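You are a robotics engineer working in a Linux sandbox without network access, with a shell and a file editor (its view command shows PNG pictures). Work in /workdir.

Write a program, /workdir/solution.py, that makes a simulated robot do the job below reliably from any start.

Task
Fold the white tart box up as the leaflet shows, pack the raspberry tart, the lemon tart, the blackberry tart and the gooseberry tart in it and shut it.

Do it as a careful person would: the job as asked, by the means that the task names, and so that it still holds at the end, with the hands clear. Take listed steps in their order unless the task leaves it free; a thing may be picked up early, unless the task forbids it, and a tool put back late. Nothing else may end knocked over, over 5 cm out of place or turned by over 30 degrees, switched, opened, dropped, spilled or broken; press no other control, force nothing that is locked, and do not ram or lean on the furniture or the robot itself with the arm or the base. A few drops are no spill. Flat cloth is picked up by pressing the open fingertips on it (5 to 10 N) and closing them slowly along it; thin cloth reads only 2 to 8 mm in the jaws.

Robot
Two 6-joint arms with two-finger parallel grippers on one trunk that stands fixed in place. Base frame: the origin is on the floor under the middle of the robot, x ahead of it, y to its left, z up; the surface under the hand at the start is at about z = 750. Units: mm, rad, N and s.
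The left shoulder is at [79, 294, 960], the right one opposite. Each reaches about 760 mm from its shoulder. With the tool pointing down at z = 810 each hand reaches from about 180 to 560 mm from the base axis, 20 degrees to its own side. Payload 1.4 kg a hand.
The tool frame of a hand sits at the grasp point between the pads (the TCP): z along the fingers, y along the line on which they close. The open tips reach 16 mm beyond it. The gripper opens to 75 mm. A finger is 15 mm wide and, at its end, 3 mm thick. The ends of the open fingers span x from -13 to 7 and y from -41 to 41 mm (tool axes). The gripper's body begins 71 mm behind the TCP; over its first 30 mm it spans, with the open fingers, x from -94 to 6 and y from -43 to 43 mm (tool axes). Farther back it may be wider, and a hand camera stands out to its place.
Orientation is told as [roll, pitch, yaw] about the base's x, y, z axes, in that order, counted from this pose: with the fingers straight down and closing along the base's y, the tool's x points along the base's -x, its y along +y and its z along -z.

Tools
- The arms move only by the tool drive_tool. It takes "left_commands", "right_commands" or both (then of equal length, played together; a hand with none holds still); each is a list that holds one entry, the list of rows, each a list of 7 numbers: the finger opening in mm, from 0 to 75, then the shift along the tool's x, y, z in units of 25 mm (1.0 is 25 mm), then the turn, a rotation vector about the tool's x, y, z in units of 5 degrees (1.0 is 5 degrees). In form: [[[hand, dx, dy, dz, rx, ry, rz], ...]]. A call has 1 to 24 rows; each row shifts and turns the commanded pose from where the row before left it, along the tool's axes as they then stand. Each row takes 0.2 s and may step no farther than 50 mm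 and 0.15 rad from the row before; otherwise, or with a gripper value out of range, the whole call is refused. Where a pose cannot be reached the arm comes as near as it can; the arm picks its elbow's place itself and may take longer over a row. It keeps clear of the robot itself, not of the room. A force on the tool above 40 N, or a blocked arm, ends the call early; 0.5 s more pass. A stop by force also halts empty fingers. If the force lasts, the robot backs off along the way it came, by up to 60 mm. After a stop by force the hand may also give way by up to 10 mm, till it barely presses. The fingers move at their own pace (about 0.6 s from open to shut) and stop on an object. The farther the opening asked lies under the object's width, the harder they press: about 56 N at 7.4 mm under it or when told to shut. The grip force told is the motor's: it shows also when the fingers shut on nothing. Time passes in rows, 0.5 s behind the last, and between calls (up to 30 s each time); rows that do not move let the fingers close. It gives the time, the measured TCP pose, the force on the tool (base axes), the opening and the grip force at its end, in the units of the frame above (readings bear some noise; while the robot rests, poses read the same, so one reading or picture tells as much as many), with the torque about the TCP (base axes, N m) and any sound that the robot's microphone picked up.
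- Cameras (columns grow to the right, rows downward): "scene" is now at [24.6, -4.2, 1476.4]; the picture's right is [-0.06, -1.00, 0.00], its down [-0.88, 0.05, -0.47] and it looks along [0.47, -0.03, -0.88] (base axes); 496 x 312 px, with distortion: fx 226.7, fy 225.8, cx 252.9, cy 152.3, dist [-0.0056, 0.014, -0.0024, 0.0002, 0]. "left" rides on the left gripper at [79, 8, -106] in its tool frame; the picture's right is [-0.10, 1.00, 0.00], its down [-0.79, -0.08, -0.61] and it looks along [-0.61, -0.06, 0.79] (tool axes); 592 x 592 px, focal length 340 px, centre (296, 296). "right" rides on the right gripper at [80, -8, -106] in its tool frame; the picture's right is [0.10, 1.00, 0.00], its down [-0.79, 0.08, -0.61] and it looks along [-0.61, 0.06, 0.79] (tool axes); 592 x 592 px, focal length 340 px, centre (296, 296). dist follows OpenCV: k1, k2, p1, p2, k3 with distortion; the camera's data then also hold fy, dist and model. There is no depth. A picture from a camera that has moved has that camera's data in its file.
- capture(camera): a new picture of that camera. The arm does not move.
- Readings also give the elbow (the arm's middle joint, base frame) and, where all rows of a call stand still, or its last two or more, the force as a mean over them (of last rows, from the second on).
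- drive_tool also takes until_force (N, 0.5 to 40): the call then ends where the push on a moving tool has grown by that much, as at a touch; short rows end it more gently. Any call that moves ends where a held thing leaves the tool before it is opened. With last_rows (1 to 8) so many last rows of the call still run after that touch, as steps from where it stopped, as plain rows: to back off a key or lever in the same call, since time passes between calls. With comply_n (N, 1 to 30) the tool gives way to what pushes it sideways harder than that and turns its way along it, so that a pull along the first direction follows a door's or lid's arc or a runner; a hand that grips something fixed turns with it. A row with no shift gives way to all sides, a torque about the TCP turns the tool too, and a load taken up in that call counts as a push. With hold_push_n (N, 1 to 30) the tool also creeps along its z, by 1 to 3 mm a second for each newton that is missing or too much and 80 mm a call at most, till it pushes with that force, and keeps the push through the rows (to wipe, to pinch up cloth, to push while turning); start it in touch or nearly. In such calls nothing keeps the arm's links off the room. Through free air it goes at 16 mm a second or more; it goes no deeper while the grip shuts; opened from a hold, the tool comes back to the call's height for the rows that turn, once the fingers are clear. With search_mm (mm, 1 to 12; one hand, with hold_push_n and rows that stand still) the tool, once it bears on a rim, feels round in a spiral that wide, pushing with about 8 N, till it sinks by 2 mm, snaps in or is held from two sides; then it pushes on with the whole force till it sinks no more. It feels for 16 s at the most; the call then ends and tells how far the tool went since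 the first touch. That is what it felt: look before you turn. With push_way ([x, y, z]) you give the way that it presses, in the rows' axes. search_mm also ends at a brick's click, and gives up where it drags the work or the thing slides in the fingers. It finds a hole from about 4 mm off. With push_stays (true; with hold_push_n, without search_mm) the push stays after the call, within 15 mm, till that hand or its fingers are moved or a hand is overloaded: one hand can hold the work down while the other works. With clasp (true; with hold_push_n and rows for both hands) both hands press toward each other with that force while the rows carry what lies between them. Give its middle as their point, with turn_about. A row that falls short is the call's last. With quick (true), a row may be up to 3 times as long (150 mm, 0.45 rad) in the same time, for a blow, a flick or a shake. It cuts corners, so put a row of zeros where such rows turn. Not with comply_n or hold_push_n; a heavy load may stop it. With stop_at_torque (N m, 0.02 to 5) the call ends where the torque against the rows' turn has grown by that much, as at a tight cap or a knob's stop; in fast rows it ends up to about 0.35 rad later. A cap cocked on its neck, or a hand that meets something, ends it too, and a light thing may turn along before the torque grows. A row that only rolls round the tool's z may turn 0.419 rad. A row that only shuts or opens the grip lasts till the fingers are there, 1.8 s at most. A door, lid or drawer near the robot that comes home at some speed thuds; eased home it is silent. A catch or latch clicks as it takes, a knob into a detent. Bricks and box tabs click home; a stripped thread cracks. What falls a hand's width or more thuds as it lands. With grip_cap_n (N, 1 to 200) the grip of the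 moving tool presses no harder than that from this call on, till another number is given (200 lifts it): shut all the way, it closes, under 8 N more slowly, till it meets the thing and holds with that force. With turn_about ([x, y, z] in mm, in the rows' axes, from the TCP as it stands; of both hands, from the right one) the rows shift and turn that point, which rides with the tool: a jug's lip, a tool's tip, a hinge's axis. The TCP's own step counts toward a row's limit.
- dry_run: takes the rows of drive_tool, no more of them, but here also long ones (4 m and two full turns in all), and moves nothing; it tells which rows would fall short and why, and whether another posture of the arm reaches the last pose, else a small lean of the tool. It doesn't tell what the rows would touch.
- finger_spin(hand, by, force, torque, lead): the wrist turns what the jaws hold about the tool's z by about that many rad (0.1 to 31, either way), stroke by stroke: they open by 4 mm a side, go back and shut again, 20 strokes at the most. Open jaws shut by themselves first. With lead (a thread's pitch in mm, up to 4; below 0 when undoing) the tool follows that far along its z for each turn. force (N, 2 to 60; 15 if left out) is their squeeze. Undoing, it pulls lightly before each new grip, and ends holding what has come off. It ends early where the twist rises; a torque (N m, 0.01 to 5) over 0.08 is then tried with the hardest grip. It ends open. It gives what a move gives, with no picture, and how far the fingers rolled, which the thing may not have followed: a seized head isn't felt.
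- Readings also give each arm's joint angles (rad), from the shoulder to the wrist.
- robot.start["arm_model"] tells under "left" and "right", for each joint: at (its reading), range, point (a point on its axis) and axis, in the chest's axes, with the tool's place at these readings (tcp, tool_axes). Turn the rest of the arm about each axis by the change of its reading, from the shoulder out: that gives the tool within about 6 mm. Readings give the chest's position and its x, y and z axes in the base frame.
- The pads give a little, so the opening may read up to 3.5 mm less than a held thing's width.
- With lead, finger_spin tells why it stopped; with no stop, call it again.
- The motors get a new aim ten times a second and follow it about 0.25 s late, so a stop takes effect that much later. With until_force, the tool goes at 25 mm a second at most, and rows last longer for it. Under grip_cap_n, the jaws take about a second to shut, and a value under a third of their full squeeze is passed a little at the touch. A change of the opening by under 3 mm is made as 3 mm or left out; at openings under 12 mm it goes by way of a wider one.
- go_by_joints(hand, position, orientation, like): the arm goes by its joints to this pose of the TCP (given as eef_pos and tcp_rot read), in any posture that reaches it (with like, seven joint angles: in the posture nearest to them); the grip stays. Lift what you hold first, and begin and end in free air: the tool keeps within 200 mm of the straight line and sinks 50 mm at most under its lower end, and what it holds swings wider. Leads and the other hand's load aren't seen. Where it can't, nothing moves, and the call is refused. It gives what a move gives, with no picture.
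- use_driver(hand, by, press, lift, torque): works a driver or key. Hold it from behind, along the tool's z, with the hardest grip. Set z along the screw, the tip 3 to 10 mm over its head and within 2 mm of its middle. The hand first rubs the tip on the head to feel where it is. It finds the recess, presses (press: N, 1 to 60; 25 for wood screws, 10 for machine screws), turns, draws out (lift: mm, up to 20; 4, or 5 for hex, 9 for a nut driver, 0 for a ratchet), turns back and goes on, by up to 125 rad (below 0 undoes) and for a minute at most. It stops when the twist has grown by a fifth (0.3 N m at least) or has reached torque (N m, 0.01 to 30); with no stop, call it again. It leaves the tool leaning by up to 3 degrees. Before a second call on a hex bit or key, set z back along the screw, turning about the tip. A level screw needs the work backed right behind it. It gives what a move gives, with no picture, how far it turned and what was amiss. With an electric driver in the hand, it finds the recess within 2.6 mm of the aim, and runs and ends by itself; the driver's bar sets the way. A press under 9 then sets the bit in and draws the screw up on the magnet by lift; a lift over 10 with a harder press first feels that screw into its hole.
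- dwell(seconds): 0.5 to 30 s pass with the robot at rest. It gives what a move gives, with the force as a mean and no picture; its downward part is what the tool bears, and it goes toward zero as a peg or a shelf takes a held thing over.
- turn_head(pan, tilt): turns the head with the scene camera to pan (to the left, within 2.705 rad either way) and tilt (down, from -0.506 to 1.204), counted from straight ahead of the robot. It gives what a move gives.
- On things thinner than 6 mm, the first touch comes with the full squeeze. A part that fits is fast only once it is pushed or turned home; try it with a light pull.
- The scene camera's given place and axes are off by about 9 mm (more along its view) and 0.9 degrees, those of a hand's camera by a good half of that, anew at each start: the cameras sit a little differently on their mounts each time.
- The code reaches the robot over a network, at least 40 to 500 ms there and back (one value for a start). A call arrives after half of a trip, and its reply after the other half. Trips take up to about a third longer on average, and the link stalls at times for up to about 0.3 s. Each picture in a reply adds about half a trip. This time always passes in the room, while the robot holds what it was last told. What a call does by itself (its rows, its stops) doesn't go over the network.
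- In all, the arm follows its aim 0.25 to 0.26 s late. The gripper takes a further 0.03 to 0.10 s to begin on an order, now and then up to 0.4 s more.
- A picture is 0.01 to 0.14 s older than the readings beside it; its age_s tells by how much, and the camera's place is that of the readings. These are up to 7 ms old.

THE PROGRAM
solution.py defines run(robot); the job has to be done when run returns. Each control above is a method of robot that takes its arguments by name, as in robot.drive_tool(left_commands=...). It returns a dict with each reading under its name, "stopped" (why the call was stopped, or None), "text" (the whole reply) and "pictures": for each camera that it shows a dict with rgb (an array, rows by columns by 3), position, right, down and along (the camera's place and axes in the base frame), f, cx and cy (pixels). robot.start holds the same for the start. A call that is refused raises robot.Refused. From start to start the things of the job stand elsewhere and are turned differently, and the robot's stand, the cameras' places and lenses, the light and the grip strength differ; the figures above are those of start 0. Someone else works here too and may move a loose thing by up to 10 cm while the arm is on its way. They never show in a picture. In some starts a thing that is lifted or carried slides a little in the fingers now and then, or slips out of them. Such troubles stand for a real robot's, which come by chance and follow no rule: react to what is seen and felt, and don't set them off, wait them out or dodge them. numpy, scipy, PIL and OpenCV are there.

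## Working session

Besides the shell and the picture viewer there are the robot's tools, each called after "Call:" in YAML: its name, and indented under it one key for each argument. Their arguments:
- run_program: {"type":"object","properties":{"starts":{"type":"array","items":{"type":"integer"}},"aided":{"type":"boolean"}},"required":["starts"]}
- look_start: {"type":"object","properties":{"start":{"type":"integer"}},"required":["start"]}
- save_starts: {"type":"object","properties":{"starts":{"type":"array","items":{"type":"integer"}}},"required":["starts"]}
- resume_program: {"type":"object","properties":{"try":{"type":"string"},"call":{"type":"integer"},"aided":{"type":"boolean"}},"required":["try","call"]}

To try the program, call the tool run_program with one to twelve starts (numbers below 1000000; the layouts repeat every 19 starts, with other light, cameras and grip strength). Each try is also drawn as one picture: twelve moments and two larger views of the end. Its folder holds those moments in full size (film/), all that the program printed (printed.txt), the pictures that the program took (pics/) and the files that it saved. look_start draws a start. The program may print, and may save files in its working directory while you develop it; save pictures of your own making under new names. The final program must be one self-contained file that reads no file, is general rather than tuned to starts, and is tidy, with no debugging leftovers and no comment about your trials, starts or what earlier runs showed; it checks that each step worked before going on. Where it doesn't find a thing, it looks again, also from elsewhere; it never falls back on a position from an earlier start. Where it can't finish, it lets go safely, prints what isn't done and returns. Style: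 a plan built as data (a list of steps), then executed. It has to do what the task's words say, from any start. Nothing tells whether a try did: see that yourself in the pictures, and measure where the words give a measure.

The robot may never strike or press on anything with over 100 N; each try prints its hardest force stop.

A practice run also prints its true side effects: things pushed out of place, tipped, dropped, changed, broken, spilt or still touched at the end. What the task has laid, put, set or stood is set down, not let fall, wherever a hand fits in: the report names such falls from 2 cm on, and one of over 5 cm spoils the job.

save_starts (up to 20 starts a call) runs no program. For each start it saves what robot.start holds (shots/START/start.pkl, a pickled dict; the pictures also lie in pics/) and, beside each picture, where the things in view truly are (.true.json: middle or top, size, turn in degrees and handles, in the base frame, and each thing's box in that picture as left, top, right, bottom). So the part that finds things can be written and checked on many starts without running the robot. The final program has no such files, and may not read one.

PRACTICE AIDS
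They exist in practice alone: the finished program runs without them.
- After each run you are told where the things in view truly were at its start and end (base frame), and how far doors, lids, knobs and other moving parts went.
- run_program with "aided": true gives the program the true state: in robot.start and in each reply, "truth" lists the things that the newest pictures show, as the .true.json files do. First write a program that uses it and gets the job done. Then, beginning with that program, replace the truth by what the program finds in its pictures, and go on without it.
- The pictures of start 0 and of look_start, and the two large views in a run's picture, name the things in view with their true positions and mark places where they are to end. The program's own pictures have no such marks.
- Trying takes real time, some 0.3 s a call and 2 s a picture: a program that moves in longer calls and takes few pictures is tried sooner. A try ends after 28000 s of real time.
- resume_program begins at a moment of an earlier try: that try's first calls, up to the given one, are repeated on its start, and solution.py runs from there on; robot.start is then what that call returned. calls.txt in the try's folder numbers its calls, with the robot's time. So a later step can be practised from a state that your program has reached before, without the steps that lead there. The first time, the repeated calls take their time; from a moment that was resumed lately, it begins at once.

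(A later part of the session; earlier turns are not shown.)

```bash
cd /workdir && cat fin/3_vision* fin/4_room*
```

```text
# ---------------------------------------------------------------- seeing


def project(points, pose, focal, centre):
    local = (points - pose[0]) @ pose[1]
    return local[..., :2] / np.maximum(local[..., 2:], 1e-3) * focal + centre


class View:
    """A picture without distortion, its camera's pose and how unsure that is (rad, mm)."""

    def __init__(self, picture):
        self.focal = float(picture["f"])
        self.centre = np.array([picture["cx"], picture["cy"]], float)
        self.rgb = np.ascontiguousarray(picture["rgb"])
        if "dist" in picture:
            lens = np.array([[self.focal, 0, self.centre[0]], [0, picture["fy"], self.centre[1]], [0, 0, 1]])
            plain = np.array([[self.focal, 0, self.centre[0]], [0, self.focal, self.centre[1]], [0, 0, 1]])
            self.rgb = cv2.undistort(self.rgb, lens, np.array(picture["dist"], float), None, plain)
        axes = np.array([picture["right"], picture["down"], picture["along"]]).T
        self.pose, self.spread = (np.array(picture["position"], float), orthonormal(axes)), np.repeat([0.02, 5.0], 3)
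        self.size = np.array(self.rgb.shape[1::-1])
        light = np.log(cv2.GaussianBlur(self.rgb.astype(np.float32), (0, 0), 0.7) + 10)
        # Green and blue against red: these tell the card from the wood also in shadows.
        self.tint = light[..., 1:] - light[..., :1]
        bright = light.max(2)
        self.dark = cv2.dilate((bright < np.percentile(bright, 75) - 1.0).astype(np.uint8), np.ones((3, 3), np.uint8)) > 0
        self.hidden, self.backed = np.zeros(self.rgb.shape[:2], bool), np.ones(self.rgb.shape[:2], bool)
        self.tone, self.wood, self.white = None, np.array([-0.22, -0.6]), np.array([-0.08, -0.2])

    def project(self, points, pose=None):
        return project(points, pose or self.pose, self.focal, self.centre)

    def at(self, image, pixels):
        """An image's values at these pixels, or at the nearest ones in it."""
        columns, rows = np.moveaxis(np.clip(pixels + 0.5, 0, self.size - 1).astype(int), -1, 0)
        return image[rows, columns]

    def shows(self, points, pose=None, border=4):
        """Whether points lie in the picture and not behind the robot."""
        pixels = self.project(points, pose)
        return ((pixels > border) & (pixels < self.size - 1 - border)).all(-1) & ~self.at(self.hidden, pixels)

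    def hide(self, balls):
        """Marks what these balls cover."""
        mask, depths = self.hidden.astype(np.uint8), (balls[:, :3] - self.pose[0]) @ self.pose[1][:, 2]
        for pixel, depth, radius in zip(self.project(balls[:, :3]), depths, balls[:, 3]):
            if depth > radius + 5:
                stretch = np.hypot(1, np.linalg.norm(pixel - self.centre) / self.focal)
                if stretch < 3:
                    size = int(self.focal * radius * stretch / np.sqrt(depth ** 2 - radius ** 2)) + 1
                    cv2.circle(mask, (int(pixel[0]), int(pixel[1])), size, 1, -1)
        self.hidden = mask > 0

    def back(self, is_wood):
        """Finds the pixels with bare table behind them."""
        pixels = np.stack(np.meshgrid(*(np.arange(3.5, count, 8) for count in self.size)), -1)
        rays = np.dstack([(pixels - self.centre) / self.focal, np.ones(pixels.shape[:2])]) @ self.pose[1].T
        wood = is_wood(self.pose[0] + rays * (TABLE - self.pose[0][2]) / np.minimum(rays[..., 2:], -1e-3))
        self.backed = cv2.resize(wood.astype(np.uint8), tuple(self.size), interpolation=cv2.INTER_NEAREST) > 0

    def grade(self, is_wood, usual=None):
        """Sets the tone: 0 for wood, 1 for card. Where one of them hardly shows, the camera's usual tints serve."""
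        self.back(is_wood)
        tints = self.tint[self.backed & ~self.hidden & ~self.dark & (self.tint[..., 1] > -1.1)]
        if len(tints) > 500:
            level = np.percentile(tints[:, 1], [8, 97]).mean()
            self.wood, self.white = (np.median(tints[side * (tints[:, 1] - level) >= 0], 0) for side in (-1, 1))
        if usual is not None and (len(tints) <= 500 or np.abs([self.wood, self.white] - usual).max() > 0.12):
            self.wood, self.white = usual
        self.tone = (self.tint[..., 1] - self.wood[1]) / max(self.white[1] - self.wood[1], 0.15)

    def silhouette(self, box, shape, pose=None):
        """The pixels that the card covers."""
        position, rotation = pose or self.pose
        mask = np.zeros(self.hidden.shape, np.uint8)
        for faces in shape.solids():
            corners = [corner for face in faces for corner in in_front(box.world(face), position, rotation[:, 2])]
            if len(corners) > 2:
                pixels = np.round(self.project(np.array(corners), pose) * 4).astype(np.int32)
                cv2.fillConvexPoly(mask, cv2.convexHull(pixels), 1, shift=2)
        return mask > 0


def in_front(polygon, position, along):
    """The part of a polygon that lies before a camera."""
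    depth = (polygon - position) @ along - 15
    kept = []
    for i in range(len(polygon)):
        if depth[i - 1] * depth[i] < 0:
            kept.append(polygon[i] + (polygon[i - 1] - polygon[i]) * depth[i] / (depth[i] - depth[i - 1]))
        if depth[i] >= 0:
            kept.append(polygon[i])
    return kept


class Outline:
    """Those edge samples of the card that a camera sees against the background."""

    def __init__(self, view, pose, box, shape, skip=()):
        points, out, normals = shape.edges()

        def pixels_of(shift):
            return view.project(box.world(points + shift), pose)

        pixels = pixels_of(0)
        tangent = pixels_of(np.cross(out, normals)) - pixels
        length = np.linalg.norm(tangent, axis=1) + 1e-9
        across = np.c_[-tangent[:, 1], tangent[:, 0]] / length[:, None]
        across *= np.sign(((pixels_of(out) - pixels) * across).sum(1))[:, None]
        points = points + normals * np.sign(((pixels_of(normals) - pixels) * across).sum(1))[:, None] * CARD / 2
        pixels, covered = pixels_of(0), view.silhouette(box, shape, pose)
        depth = (box.world(points) - pose[0]) @ pose[1][:, 2]
        seen = view.shows(box.world(points), pose, 8) & (depth > 30) & ~np.isin(OWNERS, list(skip))
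        covered |= view.dark
        seen &= ~view.at(covered, pixels + 2 * across) & ~view.at(covered, pixels + 4 * across)
        self.points, self.pixels, self.across, self.owners = points[seen], pixels[seen], across[seen], OWNERS[seen]
        self.scale, self.weight = view.focal / depth[seen], np.minimum(length[seen], 1.0)
        self.backed = view.at(view.backed, self.pixels + 3 * self.across)
        self.weight *= np.where(self.backed, 1.0, 0.3)

    def nearest_steps(self, view, reach):
        """The strongest step from card to wood within reach (pixels) of each sample, and a weight for it."""
        offsets = np.arange(-reach - 1.5, reach + 1.51, 0.25)
        line = self.pixels[:, None] + self.across[:, None] * offsets[None, :, None]
        profile = np.maximum(map_coordinates(view.tone, [line[..., 1], line[..., 0]], order=1, mode="nearest"), -0.15)
        steps = profile[:, :-12] - profile[:, 12:]
        best, height = steps.argmax(1), steps.max(1)
        inner = profile[np.arange(len(best)), best]
        weight = np.clip(height / 0.45, 0, 1) * (height > 0.12) * (inner > 0.25) * (best > 0) * (best < steps.shape[1] - 1)
        return self.pixels + self.across * offsets[6:-6][best][:, None], weight


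class Fit:
    """The card's place and folds and the camera's pose, fitted to the card's edges in a picture.

    slack tells how unsure the place is (mm, mm, degrees), loose how unsure the named creases are (degrees).
    """

    def __init__(self, view, box, shape, slack, loose=(), skip=()):
        self.view, self.pose, self.box, self.shape = view, view.pose, box, shape
        self.loose, self.skip = dict(loose), skip
        self.first = np.r_[box.values, [shape[name] for name in self.loose]]
        self.prior = np.r_[slack, list(self.loose.values()), view.spread] ** -2.0
        self.covariance, self.share, self.length = np.diag(1 / self.prior), 0.0, 0.0

    def support(self):
        """The length of outline that is seen, less what should be seen and isn't and less for a far move."""
        moved = self.departure(0)[:3] ** 2 @ self.prior[:3]
        return self.length * (2.5 - 1.5 / max(self.share, 0.1)) - 40 * moved

    def departure(self, change):
        """How far all unknowns have come from their first guesses."""
        own = np.r_[self.box.values, np.array([self.shape[name] for name in self.loose]) + change] - self.first
        return np.r_[own, rotvec(self.pose[1] @ self.view.pose[1].T), self.pose[0] - self.view.pose[0]]

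    def motions(self, outline):
        """How each loose crease moves each sample."""
        motions = np.zeros(outline.points.shape + (len(self.loose),))
        for k, name in enumerate(self.loose):
            motions[..., k] = self.shape.motion(name, outline.points, outline.owners)
        return motions

    def misses(self, outline, found, motions, change):
        """How far the samples lie from the steps found for them, and how the unknowns move them."""
        (position, rotation), across = self.pose, outline.across
        points = self.box.world(outline.points + motions @ change)
        local = (points - position) @ rotation
        pull = np.c_[across, -(across * local[:, :2]).sum(1) / local[:, 2]] / local[:, 2:] @ rotation.T
        pull *= self.view.focal
        jac = np.c_[pull[:, :2], np.radians(np.cross(points - self.box.origin, pull)[:, 2]),
                    np.einsum("ni,nik->nk", pull @ self.box.rotation, motions),
                    np.cross(pull, points - position), -pull]
        return ((self.view.project(points, self.pose) - found) * across).sum(1), jac

    def refine(self, *reaches):
        """Draws the outline onto the edges within ever smaller reaches (mm)."""
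        for reach in reaches:
            outline = Outline(self.view, self.pose, self.box, self.shape, self.skip)
            if len(outline.points) < 10:
                self.share = self.length = 0.0
                break
            pixels = max(2.5, round(reach * np.median(outline.scale)))
            found, weight = outline.nearest_steps(self.view, pixels)
            motions, change = self.motions(outline), np.zeros(len(self.loose))
            for _ in range(3):
                miss, jac = self.misses(outline, found, motions, change)
                trust = weight * outline.weight / (4 + 4 * (miss / max(pixels / 4, 0.8, outline.scale.mean() * 0.7)) ** 2)
                self.covariance = np.linalg.inv(np.diag(self.prior) + jac.T @ (jac * trust[:, None]))
                step = -self.covariance @ (self.prior * self.departure(change) + jac.T @ (trust * miss))
                self.box, change = Frame(*(self.box.values + step[:3])), change + step[3:-6]
                self.pose = self.pose[0] + step[-3:], turn(step[-6:-3]) @ self.pose[1]
            hits = (np.abs(miss) < 1.0 + outline.scale) & (weight > 0)
            self.length, self.share = 4.0 * hits.sum(), hits.sum() / max((hits | outline.backed).sum(), 20)
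            self.shape = self.shape.but({name: self.shape[name] + more for name, more in zip(self.loose, change)})
        return self

    def foresee(self):
        """How unsure the place (mm) and creases (degrees) would stay after this picture, and the outline's length."""
        outline = Outline(self.view, self.pose, self.box, self.shape)
        jac = self.misses(outline, outline.pixels, self.motions(outline), np.zeros(len(self.loose)))[1]
        weight = outline.weight * outline.backed
        information = np.diag(self.prior) + jac.T @ (jac * weight[:, None]) / 16
        return np.sqrt(np.diag(np.linalg.inv(information))[:-6]), 4 * weight.sum()

    def likely(self, shape, name, angles):
        """The three of these angles of a crease at which the card covers more card and less wood than nearby."""
        view = self.view
        votes = np.clip((view.tone - 0.45) * 5, -1, 1) * ~(view.hidden | view.dark)
        votes = np.where(view.backed, votes, np.minimum(votes, 0))
        totals = np.array([votes[view.silhouette(self.box, shape.but({name: angle}), self.pose)].sum()
                           for angle in angles])
        peaks = np.flatnonzero((totals >= np.r_[totals[1:], -np.inf]) & (totals > np.r_[-np.inf, totals[:-1]]))
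        return angles[peaks[np.argsort(-totals[peaks])[:3]]]


def spread_of(reach, step):
    return np.arange(-round(reach / step), round(reach / step) + 1) * step


def align(view, box, shape, reach, swing, skip=()):
    """Fits the card in one picture when it may have slid by reach (mm) and turned by swing (degrees)."""
    slack, outline = [reach, reach, swing], Outline(view, view.pose, box, shape, skip)
    if len(outline.points) < 10:
        return Fit(view, box, shape, slack, skip=skip)
    scale = np.percentile(outline.scale, 75)
    step = max(min(reach / 8, 14), 2 / scale)
    some = slice(None, None, len(outline.points) // 100 + 1)
    outward = np.c_[outline.across, np.zeros(len(outline.across))] @ view.pose[1].T @ box.rotation
    outward *= (0.8 * step * scale / outline.scale)[:, None]
    pairs = np.array([outline.points - outward, outline.points + outward])[:, some]
    pivot = np.average(outline.points, 0, outline.scale ** 2) * [1, 1, 0]
    smooth = cv2.GaussianBlur(np.clip(view.tone, 0.2, 0.7), (0, 0), 0.4 * step * scale)
    smooth[view.hidden] = smooth[[0, -1]] = smooth[:, [0, -1]] = np.nan
    shifts = np.array([(x, y, 0) for x, y in product(spread_of(reach, step), repeat=2)])
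    places, scores = [], []
    for yaw in box.values[2] + spread_of(swing, step / 2.8):
        origins = box.world(pivot) + shifts - about(EZ, yaw) @ pivot
        inner, outer = view.at(smooth, view.project((pairs @ about(EZ, yaw).T)[:, None] + origins[:, None]))
        scores.append(np.nan_to_num(inner - outer) @ outline.weight[some])
        places.append(np.c_[origins[:, :2], np.full(len(origins), yaw)])
    places, scores = np.concatenate(places), np.concatenate(scores)
    fits = [Fit(view, box, shape, slack, skip=skip).refine(8, 5, 3, 2, 2)]
    while len(fits) < 5 and not (len(fits) > 1 and reach < 50 and fits[-1].share > 0.85):
        best = places[scores.argmax()]
        scores[np.linalg.norm((places - best) * [1, 1, 2.8], axis=1) < 2.5 * step] = -np.inf
        fits.append(Fit(view, box, shape, slack, skip=skip))
        fits[-1].box = Frame(*best)
        fits[-1].refine(2 * step, 1.2 * step, 0.7 * step, 2, 2)
    return max(fits, key=Fit.support)


def locate(view, box, shape, reach, swing, unsure):
    """Fits the card in a picture; unsure gives the range of angles for creases that may be anywhere."""
    loose = {name: 2.0 for name in PANELS if shape[name] != 0} | dict.fromkeys(unsure, 8.0)
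    skip = {kin for name in unsure for kin in family(name)}
    rough = max((align(view, box, shape, reach, swing, left_out) for left_out in [(), skip][:1 + bool(skip)]),
                key=Fit.support)

    def attempt(guess):
        fit = Fit(view, box, guess, [reach, reach, swing], loose)
        fit.box, fit.pose = rough.box, rough.pose
        return fit.refine(7, 5, 3, 2, 2)

    best = attempt(shape)
    for name, (low, high) in unsure.items():
        angles = rough.likely(best.shape, name, np.arange(low, high + 1, 4.0))
        rivals = [attempt(best.shape.but({name: angle})) for angle in angles if abs(angle - best.shape[name]) > 5]
        best = max([best] + rivals, key=lambda fit: fit.support() - 1.5 * abs(fit.shape[name] - shape[name]))
    if best.share < 0.7 or best.length < 160:
        raise Trouble("the box is not where it should be")
    return best


def ambiguity(view, box, shape, unsure):
    """How easily the creases' angles may be taken for quite other ones in this view."""
    own, total = view.silhouette(box, shape), 0.0
    pixel = (np.linalg.norm(box.origin - view.pose[0]) / view.focal) ** 2
    for name, (low, high) in unsure.items():
        others = [view.silhouette(box, shape.but({name: angle})) for angle in np.arange(low, high + 1, 12)
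                  if abs(angle - shape[name]) > 15]
        areas = [((other != own) & view.backed & ~view.hidden).sum() * pixel for other in others]
        total += 1500 / (min(areas, default=np.inf) + 200)
    return total


def find_finger_tips(pictures):
    """The pixels of the two open finger tips, from pictures with changing backgrounds."""
    value = np.median([cv2.GaussianBlur(rgb.max(2).astype(np.float32), (0, 0), 0.6) for rgb in pictures], 0)
    tips = []
    for left in (140, 330):
        window = cv2.resize(value[210:330, left:left + 120], None, fx=4, fy=4, interpolation=cv2.INTER_LINEAR)
        level = (np.percentile(window, 4) + np.percentile(window, 70)) / 2
        _, labels = cv2.connectedComponents((window < level).astype(np.uint8))
        lowest = labels[-1][labels[-1] > 0]
        if not len(lowest):
            return None
        rows, columns = np.nonzero(labels == np.bincount(lowest).argmax())
        if rows.min() < 8:
            return None
        tips.append([left + (columns[rows <= rows.min() + 10].mean() - 1.5) / 4, 210 + (rows.min() - 2) / 4])
    return np.array(tips)
def plan_grid(centre, reach, step, height):
    """A square of level points; the first index goes along x."""
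    span = spread_of(reach, step)
    x, y = np.meshgrid(centre[0] + span, centre[1] + span, indexing="ij")
    return np.dstack([x, y, np.full(x.shape, float(height))])


def opened(mask, size):
    return cv2.morphologyEx(mask.astype(np.uint8), cv2.MORPH_OPEN, np.ones((size, size), np.uint8)) > 0


def best_run(votes, inside):
    """The ends of that stretch round an index whose votes sum highest."""
    total = np.r_[0, np.cumsum(votes)]
    return total[:inside].argmin(), inside + total[inside:].argmax()


class Room:
    """A map of the table top and of what stands on it besides the box."""

    STEP = 5.0
    GROUND = plan_grid((400, -100), 750, STEP, TABLE)

    def __init__(self, view, box, shape):
        pixels, seen = view.project(self.GROUND), view.shows(self.GROUND, border=8)
        card = view.at(cv2.dilate(view.silhouette(box, shape).astype(np.uint8), np.ones((7, 7), np.uint8)), pixels) > 0
        green, blue = np.moveaxis(view.at(view.tint, pixels) - view.wood, -1, 0)
        contrast = view.white - view.wood
        plain = (np.abs(green - blue * contrast[0] / contrast[1]) < 0.1) & (blue > -0.45) & ~view.at(view.dark, pixels)
        wood = opened(seen & plain & (cv2.medianBlur(blue, 5) < 0.42 * contrast[1]), 4)
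        votes = np.select([~seen | card, wood, plain], [0.05, 1.0, -0.25], -1.0)
        row, column = self.cells(box.origin)
        right, left = best_run(votes[row - 20:row + 60].sum(0), column)
        front = best_run(votes[:, right:left].sum(1), row)[0]
        table = np.zeros(wood.shape, bool)
        table[front:, right:left] = True
        self.depth = (distance_transform_edt(table) - distance_transform_edt(~table)) * self.STEP
        self.things = opened(seen & ~wood & ~card & (self.depth > 15), 6)
        self.bare, self.obstacles = table & ~self.things & (self.GROUND[..., 0] < 800), []

    def sort_things(self, sheet):
        """Takes what lies about the baking sheet's middle as low and all else as tall; gives that middle anew."""
        for _ in range(4):
            low = self.things & (np.linalg.norm(self.GROUND[..., :2] - sheet[:2], axis=-1) < 150)
            sheet = self.GROUND[low].mean(0) if low.any() else sheet
        self.obstacles = [(distance_transform_edt(~part) * self.STEP, TABLE + height)
                          for part, height in ((low, 25), (self.things & ~low, 280)) if part.any()]
        return sheet

    def cells(self, points):
        cells = (points[..., :2] - self.GROUND[0, 0, :2]) / self.STEP + 0.5
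        return tuple(np.moveaxis(np.clip(cells, 0, len(self.GROUND) - 1).astype(int), -1, 0))

    def is_wood(self, points):
        return self.bare[self.cells(points)]

    def gap(self, balls):
        """How far balls are from the things on the table."""
        gaps, cells = np.full(balls.shape[:-1], 200.0), self.cells(balls)
        for chart, top in self.obstacles:
            gaps = np.minimum(gaps, np.hypot(chart[cells], np.maximum(balls[..., 2] - top, 0)) - balls[..., 3])
        return gaps.min(-1)


TART_RADIUS, TART_HEIGHT = 26.5, 19.0
# How much less green and blue than red each filling has, against the white card.
FILLINGS = {"raspberry": (-1.0, -1.4), "lemon": (-0.17, -0.8), "blackberry": (-0.5, -0.3), "gooseberry": (0.06, -0.95)}


def colour_miss(tint, name):
    """How far a tint is from a filling's, which may be paled by a gleam."""
    own = np.array(FILLINGS[name])
    return np.linalg.norm(tint - own * np.clip(tint @ own / (own @ own), 0.45, 1.5), axis=-1)


def find_discs(view, centre, reach, height, allowed):
    """Round coloured spots of a tart's size at this height, the clearest first, as (score, middle, tint)."""
    step = 2.0 if reach < 150 else 3.0
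    points = plan_grid(centre, reach + 40, step, height)
    columns, rows = np.moveaxis(view.project(points).astype(np.float32), -1, 0)
    tint, seen = cv2.remap(view.tint, columns, rows, cv2.INTER_LINEAR) - view.white, view.shows(points) * 1.0
    radius = np.linalg.norm(plan_grid((0, 0), 40, step, 0), axis=-1)

    def mean(image, inner, outer):
        ring = (inner <= radius) & (radius <= outer)
        return cv2.filter2D(image, -1, ring / ring.sum(), borderType=cv2.BORDER_REPLICATE)

    def seen_mean(image, inner, outer):
        return mean(image * seen, inner, outer) / np.maximum(mean(seen, inner, outer), 0.3)

    filling = np.dstack([seen_mean(tint[..., k], 0, 16) for k in (0, 1)])
    colour = np.minimum(np.linalg.norm(tint, axis=-1), 0.7)
    score = (seen_mean(colour, 0, 24) - seen_mean(colour, 30, 38)) * (mean(seen, 0, 24) > 0.85)
    score *= allowed(points) & (np.linalg.norm(points[..., :2] - centre[:2], axis=-1) < reach)
    discs = []
    while len(discs) < 6 and score.max() > 0.1:
        best = np.unravel_index(score.argmax(), score.shape)
        discs.append((score[best], points[best], filling[best]))
        score[np.linalg.norm(points - points[best], axis=-1) < 45] = 0
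    return discs


def name_tarts(discs, names):
    """Shares the names out among the spots by colour; gives each tart's middle."""
    def worth(disc, name):
        return min(disc[0], 0.3) - 0.7 * colour_miss(disc[2], name) if disc else 0.0

    best = max(permutations(discs + [None] * min(len(names), 2), len(names)), default=[],
               key=lambda chosen: sum(map(worth, chosen, names)))
    return {name: disc[1] for name, disc in zip(names, best) if disc}
```

```bash
cd /workdir && cat fin/5_arm* fin/6_rig*
```

```text
# ---------------------------------------------------------------- the arms


class Arm:
    """One arm: its command, and the errors between what its motors read and where it truly is."""

    # Joint offsets, sag of three joints per N m, turn and shift of the camera on its mount.
    PRIOR = np.r_[np.zeros(6), 0.0012, 0.0016, 0.0065, np.zeros(6)]
    SPREAD = np.r_[np.full(6, 0.035), 0.0007, 0.0007, 0.002, np.full(3, 0.007), np.full(3, 4.0)]
    TIP_CORNER = np.array([5.9, 1.7, 15.7])

    def __init__(self, start, hand):
        self.hand, self.chain, self.errors = hand, Chain(start, hand), self.PRIOR.copy()
        (position, rotation), (eye, axes) = read_pose(start, hand), View(start["pictures"][hand]).pose
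        self.mount = rotation.T @ (eye - position), rotation.T @ axes
        self.sightings, self.tips = [], None
        self.offset, self.cap, self.holding, self.in_step = np.zeros(3), 200, False, True
        self.take_over(start, start[hand + "_width"])

    def take_over(self, reply, width):
        """Goes on from where the hand is."""
        self.q = self.sent = self.joints(reply)
        self.lead, self.trim, self.goal = np.zeros(6), np.zeros(3), self.pose_at(self.q, width)

    def joints(self, reply):
        q = np.array(reply[self.hand + "_joint angles"])[Chain.JOINTS]
        exact = self.chain.inverse(*read_pose(reply, self.hand), q)
        return q if exact is None else exact

    def bend(self, weight, errors):
        return errors[:6] + np.r_[0, errors[6:9], 0, 0] * weight

    def true_pose(self, q):
        return self.chain.forward(q + self.bend(self.chain.weight(q), self.errors))[:2]

    def pose_at(self, q, width):
        position, rotation = self.true_pose(q)
        return Pose(WORLD.local(position + rotation @ TIP), rotation, width)

    def camera_on(self, position, rotation, errors):
        return position + rotation @ (self.mount[0] + errors[12:]), rotation @ self.mount[1] @ turn(errors[9:12])

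    def solve(self, pose, q=None):
        """The motor angles (near q) that truly put the finger tips at this pose, or None."""
        position = WORLD.world(pose.tip) - pose.rotation @ TIP
        first = self.chain.postures(position, pose.rotation) if q is None else q + self.errors[:6]
        true = self.chain.inverse(position, pose.rotation, first)
        return None if true is None else true - self.bend(self.chain.weight(true - self.errors[:6]), self.errors)

    def balls(self, q, width):
        """The hand, wrist and forearm (the last seven) as balls in the base frame, for one posture or many."""
        position, rotation, points, _ = self.chain.forward(q + self.errors[:6])
        hand = hand_balls(width)
        shares = np.linspace(0, 1, 7)[:, None]
        centres = np.concatenate([hand[:, :3] @ np.swapaxes(rotation, -1, -2) + position[..., None, :],
                                  points[..., 4:5, :], points[..., 3:5, :].mean(-2, keepdims=True),
                                  points[..., 2:3, :] * shares + points[..., 3:4, :] * (1 - shares)], -2)
        radii = np.broadcast_to(np.r_[hand[:, 3], np.full(9, 42.0)][:, None], centres.shape[:-1] + (1,))
        return np.concatenate([centres, radii], -1)

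    def cover(self, q, width):
        """Balls that cover all of the arm in a picture."""
        points = self.chain.forward(q + self.errors[:6])[2]
        links = np.r_[np.linspace(points[1], points[2], 8), np.linspace(points[2], points[3], 10)]
        return np.r_[self.balls(q, width) + [0, 0, 0, 9], np.c_[links, np.r_[np.full(8, 70), np.linspace(75, 52, 10)]]]

    def rows_for(self, poses):
        """For each pose of the base frame the row of drive_tool and the arm's state after it."""
        q, lead, sent, rows = self.q, self.lead, self.sent, []
        for pose in poses:
            before, q = q, self.solve(pose.but(shift=self.trim), q)
            if q is None:
                raise Trouble(f"the {self.hand} hand cannot reach far enough")
            lead = np.clip(lead + 2 * (q - before), -Chain.FRICTION, Chain.FRICTION)
            command = q + lead + self.chain.effort(q, pose.push) * (Chain.GIVE + Chain.HIDDEN_GIVE)
            command = np.clip(command, self.chain.limits[:, 0] + 0.035, self.chain.limits[:, 1] - 0.035)
            step = self.chain.step(sent, command)
            count = int(max(np.linalg.norm(step[:3]) / 46, np.linalg.norm(step[3:]) / 0.143)) + 1
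            for part in np.linspace(sent, command, count + 1)[1:]:
                row = np.r_[np.clip(pose.width, 0, 75), self.chain.step(sent, part) / np.repeat([25, np.radians(5)], 3)]
                rows.append((row.tolist(), (q, lead, part, pose)))
                sent = part
        return rows

    def add_sighting(self, q, fit):
        covariance = fit.covariance[3:, 3:] + np.diag(np.repeat([0.003, 0.8], 3) ** 2)
        whiten = np.linalg.inv(np.linalg.cholesky(covariance))
        self.sightings.append((q, self.chain.weight(q), fit.box, *fit.pose, whiten))

    def misfits(self, errors, box):
        """All sightings of the flat blank and of the finger tips against the model, in standard deviations."""
        parts = [(errors - self.PRIOR) / self.SPREAD]
        for q, weight, seen, eye, axes, whiten in self.sightings:
            position, rotation = self.camera_on(*self.chain.forward(q + self.bend(weight, errors))[:2], errors)
            rotation = seen.rotation @ box.rotation.T @ rotation
            parts.append(whiten @ np.r_[rotvec(rotation @ axes.T), seen.world(box.local(position)) - eye])
        if self.tips:
            lens, pixels, width = self.tips
            corners = np.array([(self.TIP_CORNER + EY * width / 2) * [1, side, 1] for side in (-1, 1)])
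            parts.append((project(corners, self.camera_on(np.zeros(3), np.eye(3), errors), *lens) - pixels).ravel())
        return np.concatenate(parts)


def fit_errors(arms, guess):
    """Fits both arms' errors and the blank's place to all sightings; gives that place."""
    spread = np.array([10.0, 10.0, 1.7])

    def misfits(x):
        parts = [arm.misfits(errors, Frame(*x[30:])) for arm, errors in zip(arms, x[:30].reshape(2, -1))]
        return np.concatenate(parts + [(x[30:] - guess.values) / spread])

    first = np.concatenate([arm.errors for arm in arms] + [guess.values])
    scale = np.r_[Arm.SPREAD, Arm.SPREAD, spread]
    x = least_squares(misfits, first, x_scale=scale, loss="soft_l1", f_scale=2.0, max_nfev=20).x
    for arm, errors in zip(arms, x[:30].reshape(2, -1)):
        arm.errors = errors
        arm.goal = arm.pose_at(arm.q, arm.goal.width)
    return Frame(*x[30:])


def body_gap(balls):
    """How far balls are from the robot's platform and from the arms' feet."""
    x, y, z, radius = np.moveaxis(balls, -1, 0)
    platform = np.hypot(np.maximum(x - 146, 0), np.maximum(z - 835, 0))
    foot = np.hypot(np.maximum(np.hypot(x - 60, np.abs(y) - 300) - 40, 0), np.maximum(z - 990, 0))
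    return (np.minimum(platform, foot) - radius).min(-1)
# ---------------------------------------------------------------- moving and looking

# One way to do something: the hand, what speaks against it, its poses in the box frame, and the details.
Option = namedtuple("Option", "hand cost poses detail", defaults=[None])
BULK = np.array([(79, 0, -112, 21), (-78, -28, -80, 17), (-78, 28, -80, 17), (-10, -28, -80, 17), (-10, 28, -80, 17),
                 (-44, 0, -112, 31), (-44, 0, -166, 42), (1, 0, 12, 4)], float)
PARKED = {hand: Pose((230, y, 180), attitude(0), 75) for hand, y in zip(HANDS, (400, -400))}
AT_EASE = 20.0


def fill(start, path, speed, spin):
    """The path with so many more poses that no row is longer than speed (mm) or spin (degrees)."""
    poses = []
    for pose in path:
        push = np.linalg.norm(pose.push - start.push)
        length = max((np.linalg.norm(pose.tip - start.tip) + push) / speed, push / 4,
                     np.degrees(np.linalg.norm(rotvec(start.rotation.T @ pose.rotation))) / spin)
        count = max(1, int(np.ceil(length - 1e-3)))
        poses += [start.toward(pose, (i + 1) / count) for i in range(count)]
        start = pose
    return poses


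def joint_path(postures):
    def count(a, b):
        return int(np.abs((b - a) * [1, 1, 1, 0.55, 0.55, 0.5]).max() / 0.06) + 2

    return np.concatenate([np.linspace(a, b, count(a, b))[1:] for a, b in zip(postures, postures[1:])])


class Rig:
    """Moves the hands in the box frame, and keeps track of the box."""

    def __init__(self, robot):
        self.robot, self.reply = robot, robot.start
        self.arms = {hand: Arm(robot.start, hand) for hand in HANDS}
        self.box, self.shape, self.room = Frame(400, -100, 0), Shape({}), None
        self.eye, self.last_views, self.tints, self.clicks = None, {}, {}, 0
        self.sheet, self.tarts, self.packed = None, {}, {}

    def for_arm(self, hand, pose):
        """A pose of the box frame as the arm's model has to take it."""
        return pose.seen_from(WORLD, self.box).but(shift=-self.arms[hand].offset)

    def in_box(self, hand, pose):
        return pose.but(shift=self.arms[hand].offset).seen_from(self.box, WORLD)

    def goal(self, hand):
        return self.in_box(hand, self.arms[hand].goal)

    def width(self, hand):
        return self.reply[hand + "_width"]

    def joints(self, hand):
        """The joints' angles, less what the hand's push has bent them by."""
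        arm = self.arms[hand]
        q = arm.joints(self.reply)
        return q - arm.chain.effort(q, arm.goal.push) * Chain.HIDDEN_GIVE

    def where(self, hand):
        """The pose that the hand has got to."""
        return self.in_box(hand, self.arms[hand].pose_at(self.joints(hand), self.width(hand)))

    def call(self, control, **arguments):
        try:
            self.reply = {**self.reply, **getattr(self.robot, control)(**arguments)}
        except self.robot.Refused as refusal:
            raise Trouble(f"{control} was refused: {refusal}") from refusal
        self.clicks += sum(line.count("click") for line in self.reply["text"].split("\n") if line.startswith("heard"))

    def pause(self, seconds):
        self.call("dwell", seconds=seconds)

    def go(self, hand, *path, speed=35.0, spin=6.5, rest=0, cap=None):
        """Takes a hand through poses; it rests for so many rows at the end. cap limits the grip from now on."""
        arm = self.arms[hand]
        poses = fill(arm.goal, [self.for_arm(hand, pose) for pose in path], speed, spin)
        rows = arm.rows_for(poses + poses[-1:] * rest)
        while rows:
            extra, arm.cap = ({}, arm.cap) if cap in (None, arm.cap) else ({"grip_cap_n": cap}, cap)
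            self.call("drive_tool", **{hand + "_commands": [[row for row, _ in rows[:24]]]}, **extra)
            stop, short = self.reply["stopped"], f"{hand} hand out of reach" in self.reply["text"]
            done = int(re.search(r"row (\d+)", stop)[1]) if stop and "row" in stop else min(len(rows), 24)
            (arm.q, arm.lead, arm.sent, arm.goal), rows = rows[done - 1][1], rows[done:]
            if stop or short:
                arm.take_over(self.reply, arm.goal.width)
                arm.in_step = False
                if short or arm.holding or "left the tool" not in stop:
                    raise Trouble(stop or f"the {hand} arm is in the robot's own way")
                rows = arm.rows_for([state[-1] for _, state in rows] or poses[-1:])
            if arm.holding and self.width(hand) < 0.8:
                raise Trouble(f"the {hand} hand has lost its hold")

    def settle(self, hand, axes=(1, 1, 0), within=1.5):
        """Shifts the command until the tips rest at their goal despite the joints' friction."""
        arm = self.arms[hand]
        for _ in range(2):
            miss = (self.goal(hand).tip - self.where(hand).tip) * axes
            if np.linalg.norm(miss) > within:
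                arm.trim = np.clip(arm.trim + 0.7 * self.box.rotation @ miss, -12, 12)
                self.go(hand, self.goal(hand))

    def clearance(self, hand, postures, width):
        """How clear the arm stays of everything on a way through these postures; its ends may come nearer."""
        other = self.arms[OTHER[hand]]
        balls = self.arms[hand].balls(postures, width)
        near = self.shape.gap(np.concatenate([self.box.local(balls[..., :3]), balls[..., 3:]], -1))
        near = np.minimum(near, self.room.gap(balls)) if self.room else near
        far = np.minimum(gap_between(balls, other.balls(other.q, other.goal.width)), body_gap(balls[:, :-7])) - 12
        steps = np.arange(len(postures))
        return (np.minimum(near, far) + np.maximum(0, 20 - 6 * np.minimum(steps, steps[::-1]))).min()

    def travel(self, hand, pose):
        """Takes a hand through free air, by the shortest of several ways that keeps clear of everything."""
        arm = self.arms[hand]
        if not arm.in_step:
            self.call("go_by_joints", hand=hand, position=list(self.reply[hand + "_eef_pos"]),
                      orientation=list(self.reply[hand + "_tcp_rot"]), like=list(self.reply[hand + "_joint angles"]))
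            arm.in_step = True
            arm.take_over(self.reply, arm.goal.width)
        last = arm.solve(self.for_arm(hand, pose))
        if last is None:
            raise Trouble(f"the {hand} hand cannot reach far enough")
        if np.abs(last - arm.q).max() > 0.5:
            arm.offset, arm.trim = np.zeros(3), np.zeros(3)

        def exits(end, q):
            raised = [arm.solve(end.back(back).but(shift=EZ * up), q)
                      for back, up in ((0, 40), (40, 0), (0, 90), (50, 50), (90, 0))]
            return [[q]] + [[q, high] for high in raised if high is not None and arm.chain.room(high) > 0.03]

        ways = []
        for out, home in product(exits(arm.goal, arm.q), exits(self.for_arm(hand, pose), last)):
            middles = [(out[-1] + home[-1]) / 2 - np.array([0, 0.8, 0.3, -1.1, 0, 0]) * rise for rise in (0.2, 0.45)]
            ways += [joint_path(out + middle + home[::-1])
                     for middle in [[]] + [[q] for q in middles if arm.chain.room(q) > 0.04]]
        best, widest = None, -np.inf
        for way in sorted(ways, key=len):
            gap = self.clearance(hand, way, max(arm.goal.width, pose.width))
            best, widest = (way, gap) if gap > widest + 1 else (best, widest)
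            if widest > 18:
                break
        self.note_gap(hand, widest)
        path = [self.in_box(hand, arm.pose_at(q, arm.goal.width if i < 2 else pose.width)) for i, q in enumerate(best)]
        self.go(hand, *path[:-1], pose, speed=42, spin=8)

    def note_gap(self, hand, gap):
        pass

    def park(self, *hands):
        for hand in hands:
            if np.linalg.norm(self.arms[hand].goal.tip - PARKED[hand].tip) > 15:
                self.travel(hand, PARKED[hand].seen_from(self.box, WORLD))

    def comfort(self, places, options, margin=15):
        """For each place of the box and each option, the least room (mm, or half degrees) left to the arm."""
        count = max(len(option.poses) for option in options)
        paths = [(option.poses + option.poses[-1:] * count)[:count] for option in options]
        tips = np.array([[pose.tip for pose in path] for path in paths])
        rotations = np.array([[pose.rotation for pose in path] for path in paths])
        result = np.empty((len(places), len(options)))
        for hand, arm in self.arms.items():
            own = np.array([option.hand == hand for option in options])
            for i, place in enumerate(places if own.any() else []):
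                rotation = place.rotation @ rotations[own]
                position = place.world(tips[own]) - rotation @ TIP
                balls = np.tile(BULK, position.shape[:2] + (1, 1))
                balls[..., :3] = position[..., None, :] + BULK[:, :3] @ np.swapaxes(rotation, -1, -2)
                room = 2 * np.degrees(arm.chain.room(arm.chain.postures(position, rotation) - arm.errors[:6]))
                result[i, own] = np.min([room, body_gap(balls) - 30, self.room.gap(balls) - margin], (0, 2))
        return result

    def worth(self, places, options):
        return np.minimum(self.comfort(places, options), AT_EASE) - [option.cost for option in options]

    def view(self, camera):
        """A new picture, with its camera where the calibration has it and the arms masked."""
        self.call("capture", camera=camera)
        view = View(self.reply["pictures"][camera])
        for hand, arm in self.arms.items():
            if hand == camera:
                view.pose = arm.camera_on(*arm.true_pose(self.joints(hand)), arm.errors)
                view.hide(arm.balls(self.joints(hand), self.width(hand))[:22] + [0, 0, 0, 1.5])
                view.hidden[450:] = True
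                self.last_views[hand] = copy(view)
        view.pose = self.eye if camera == "scene" and self.eye else view.pose
        for hand in set(HANDS) - {camera}:
            view.hide(self.arms[hand].cover(self.joints(hand), self.width(hand)))
        view.grade(self.room.is_wood if self.room else before_robot, self.tints.get(camera))
        return view

    def sight(self, hand, reach=25, swing=6, unsure=None):
        """Finds the box, and the unsure creases' angles, in a hand's picture; corrects the hand by it."""
        view, arm = self.view(hand), self.arms[hand]
        fit = locate(view, self.box, self.shape, reach, swing, unsure or {})
        tip = WORLD.world(arm.pose_at(self.joints(hand), 0).tip)
        arm.offset = fit.pose[0] + fit.pose[1] @ view.pose[1].T @ (tip - view.pose[0]) - tip
        self.box, self.shape = fit.box, fit.shape

    def glance(self, hand, reach=15, swing=4):
        """A sighting from nearby, where too little of the box may show."""
        with suppress(Trouble):
            self.sight(hand, reach, swing)

    def vantages(self, hand, unsure):
        """Poses from which this hand's camera can measure the unsure creases, each with the doubt that it leaves."""
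        target = np.mean([self.shape.point(name, PANELS[name].hinge) for name in unsure] + [np.zeros(3)], 0)
        options, arm, rated = [], self.arms[hand], []
        for yaw, (lean, slant), far in product(range(0, 360, 30), ((-10, 40), (5, 22), (10, 35), (30, 20)), (310, 400)):
            rotation = attitude(yaw, lean)
            pose = Pose(target - rotation @ (far * np.array([-sin(slant), 0, cos(slant)]) + CAMERA), rotation, 75)
            if self.shape.gap(pose.balls()) > 25:
                options.append(Option(hand, 0, [pose]))
        for option, comfort in zip(options, self.comfort([self.box], options)[0]):
            if comfort > 8:
                view, pose = copy(self.last_views[hand]), option.poses[0].seen_from(WORLD, self.box)
                view.pose = arm.camera_on(WORLD.world(pose.tip) - pose.rotation @ TIP, pose.rotation, arm.errors)
                view.back(self.room.is_wood)
                view.dark = view.hidden
                doubts, length = Fit(view, self.box, self.shape, [30, 30, 8], dict.fromkeys(unsure, 10.0)).foresee()
                cost = doubts[2:].sum() + doubts[:2].sum() / 4 + 1500 / (length + 1)
                rated.append(Option(hand, cost + np.linalg.norm(pose.tip - arm.goal.tip) / 400, option.poses, view))
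        return [option._replace(cost=option.cost + ambiguity(option.detail, self.box, self.shape, unsure))
                for option in sorted(rated, key=lambda option: option.cost)[:12]]

    def inspect(self, unsure, reach=45, swing=12):
        """Measures the box's place and creases from a good viewpoint; tries another if that shows too little."""
        options = sorted((option for hand in HANDS for option in self.vantages(hand, unsure)),
                         key=lambda option: option.cost)
        for hand, _, (pose,), _ in options[:1] + options[3:4]:
            self.park(OTHER[hand])
            self.travel(hand, pose)
            with suppress(Trouble):
                return self.sight(hand, reach, swing, unsure)
        self.survey(unsure)

    def survey(self, unsure=None, reach=140, swing=35):
        """Finds the box and maps the table with the head's camera, with both hands out of the way."""
        self.park(*HANDS)
        view = self.view("scene")
        fit = locate(view, self.box, self.shape, reach, swing, unsure or {})
        self.box, self.shape, self.room = fit.box, fit.shape, Room(view, fit.box, fit.shape)
        if self.sheet is not None:
            self.sheet = self.room.sort_things(self.sheet)
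        return view


def before_robot(points):
    """A part of the room that is likely to be table."""
    return (np.abs(points[..., 0] - 440) < 120) & (np.abs(points[..., 1] + 180) < 280)
```

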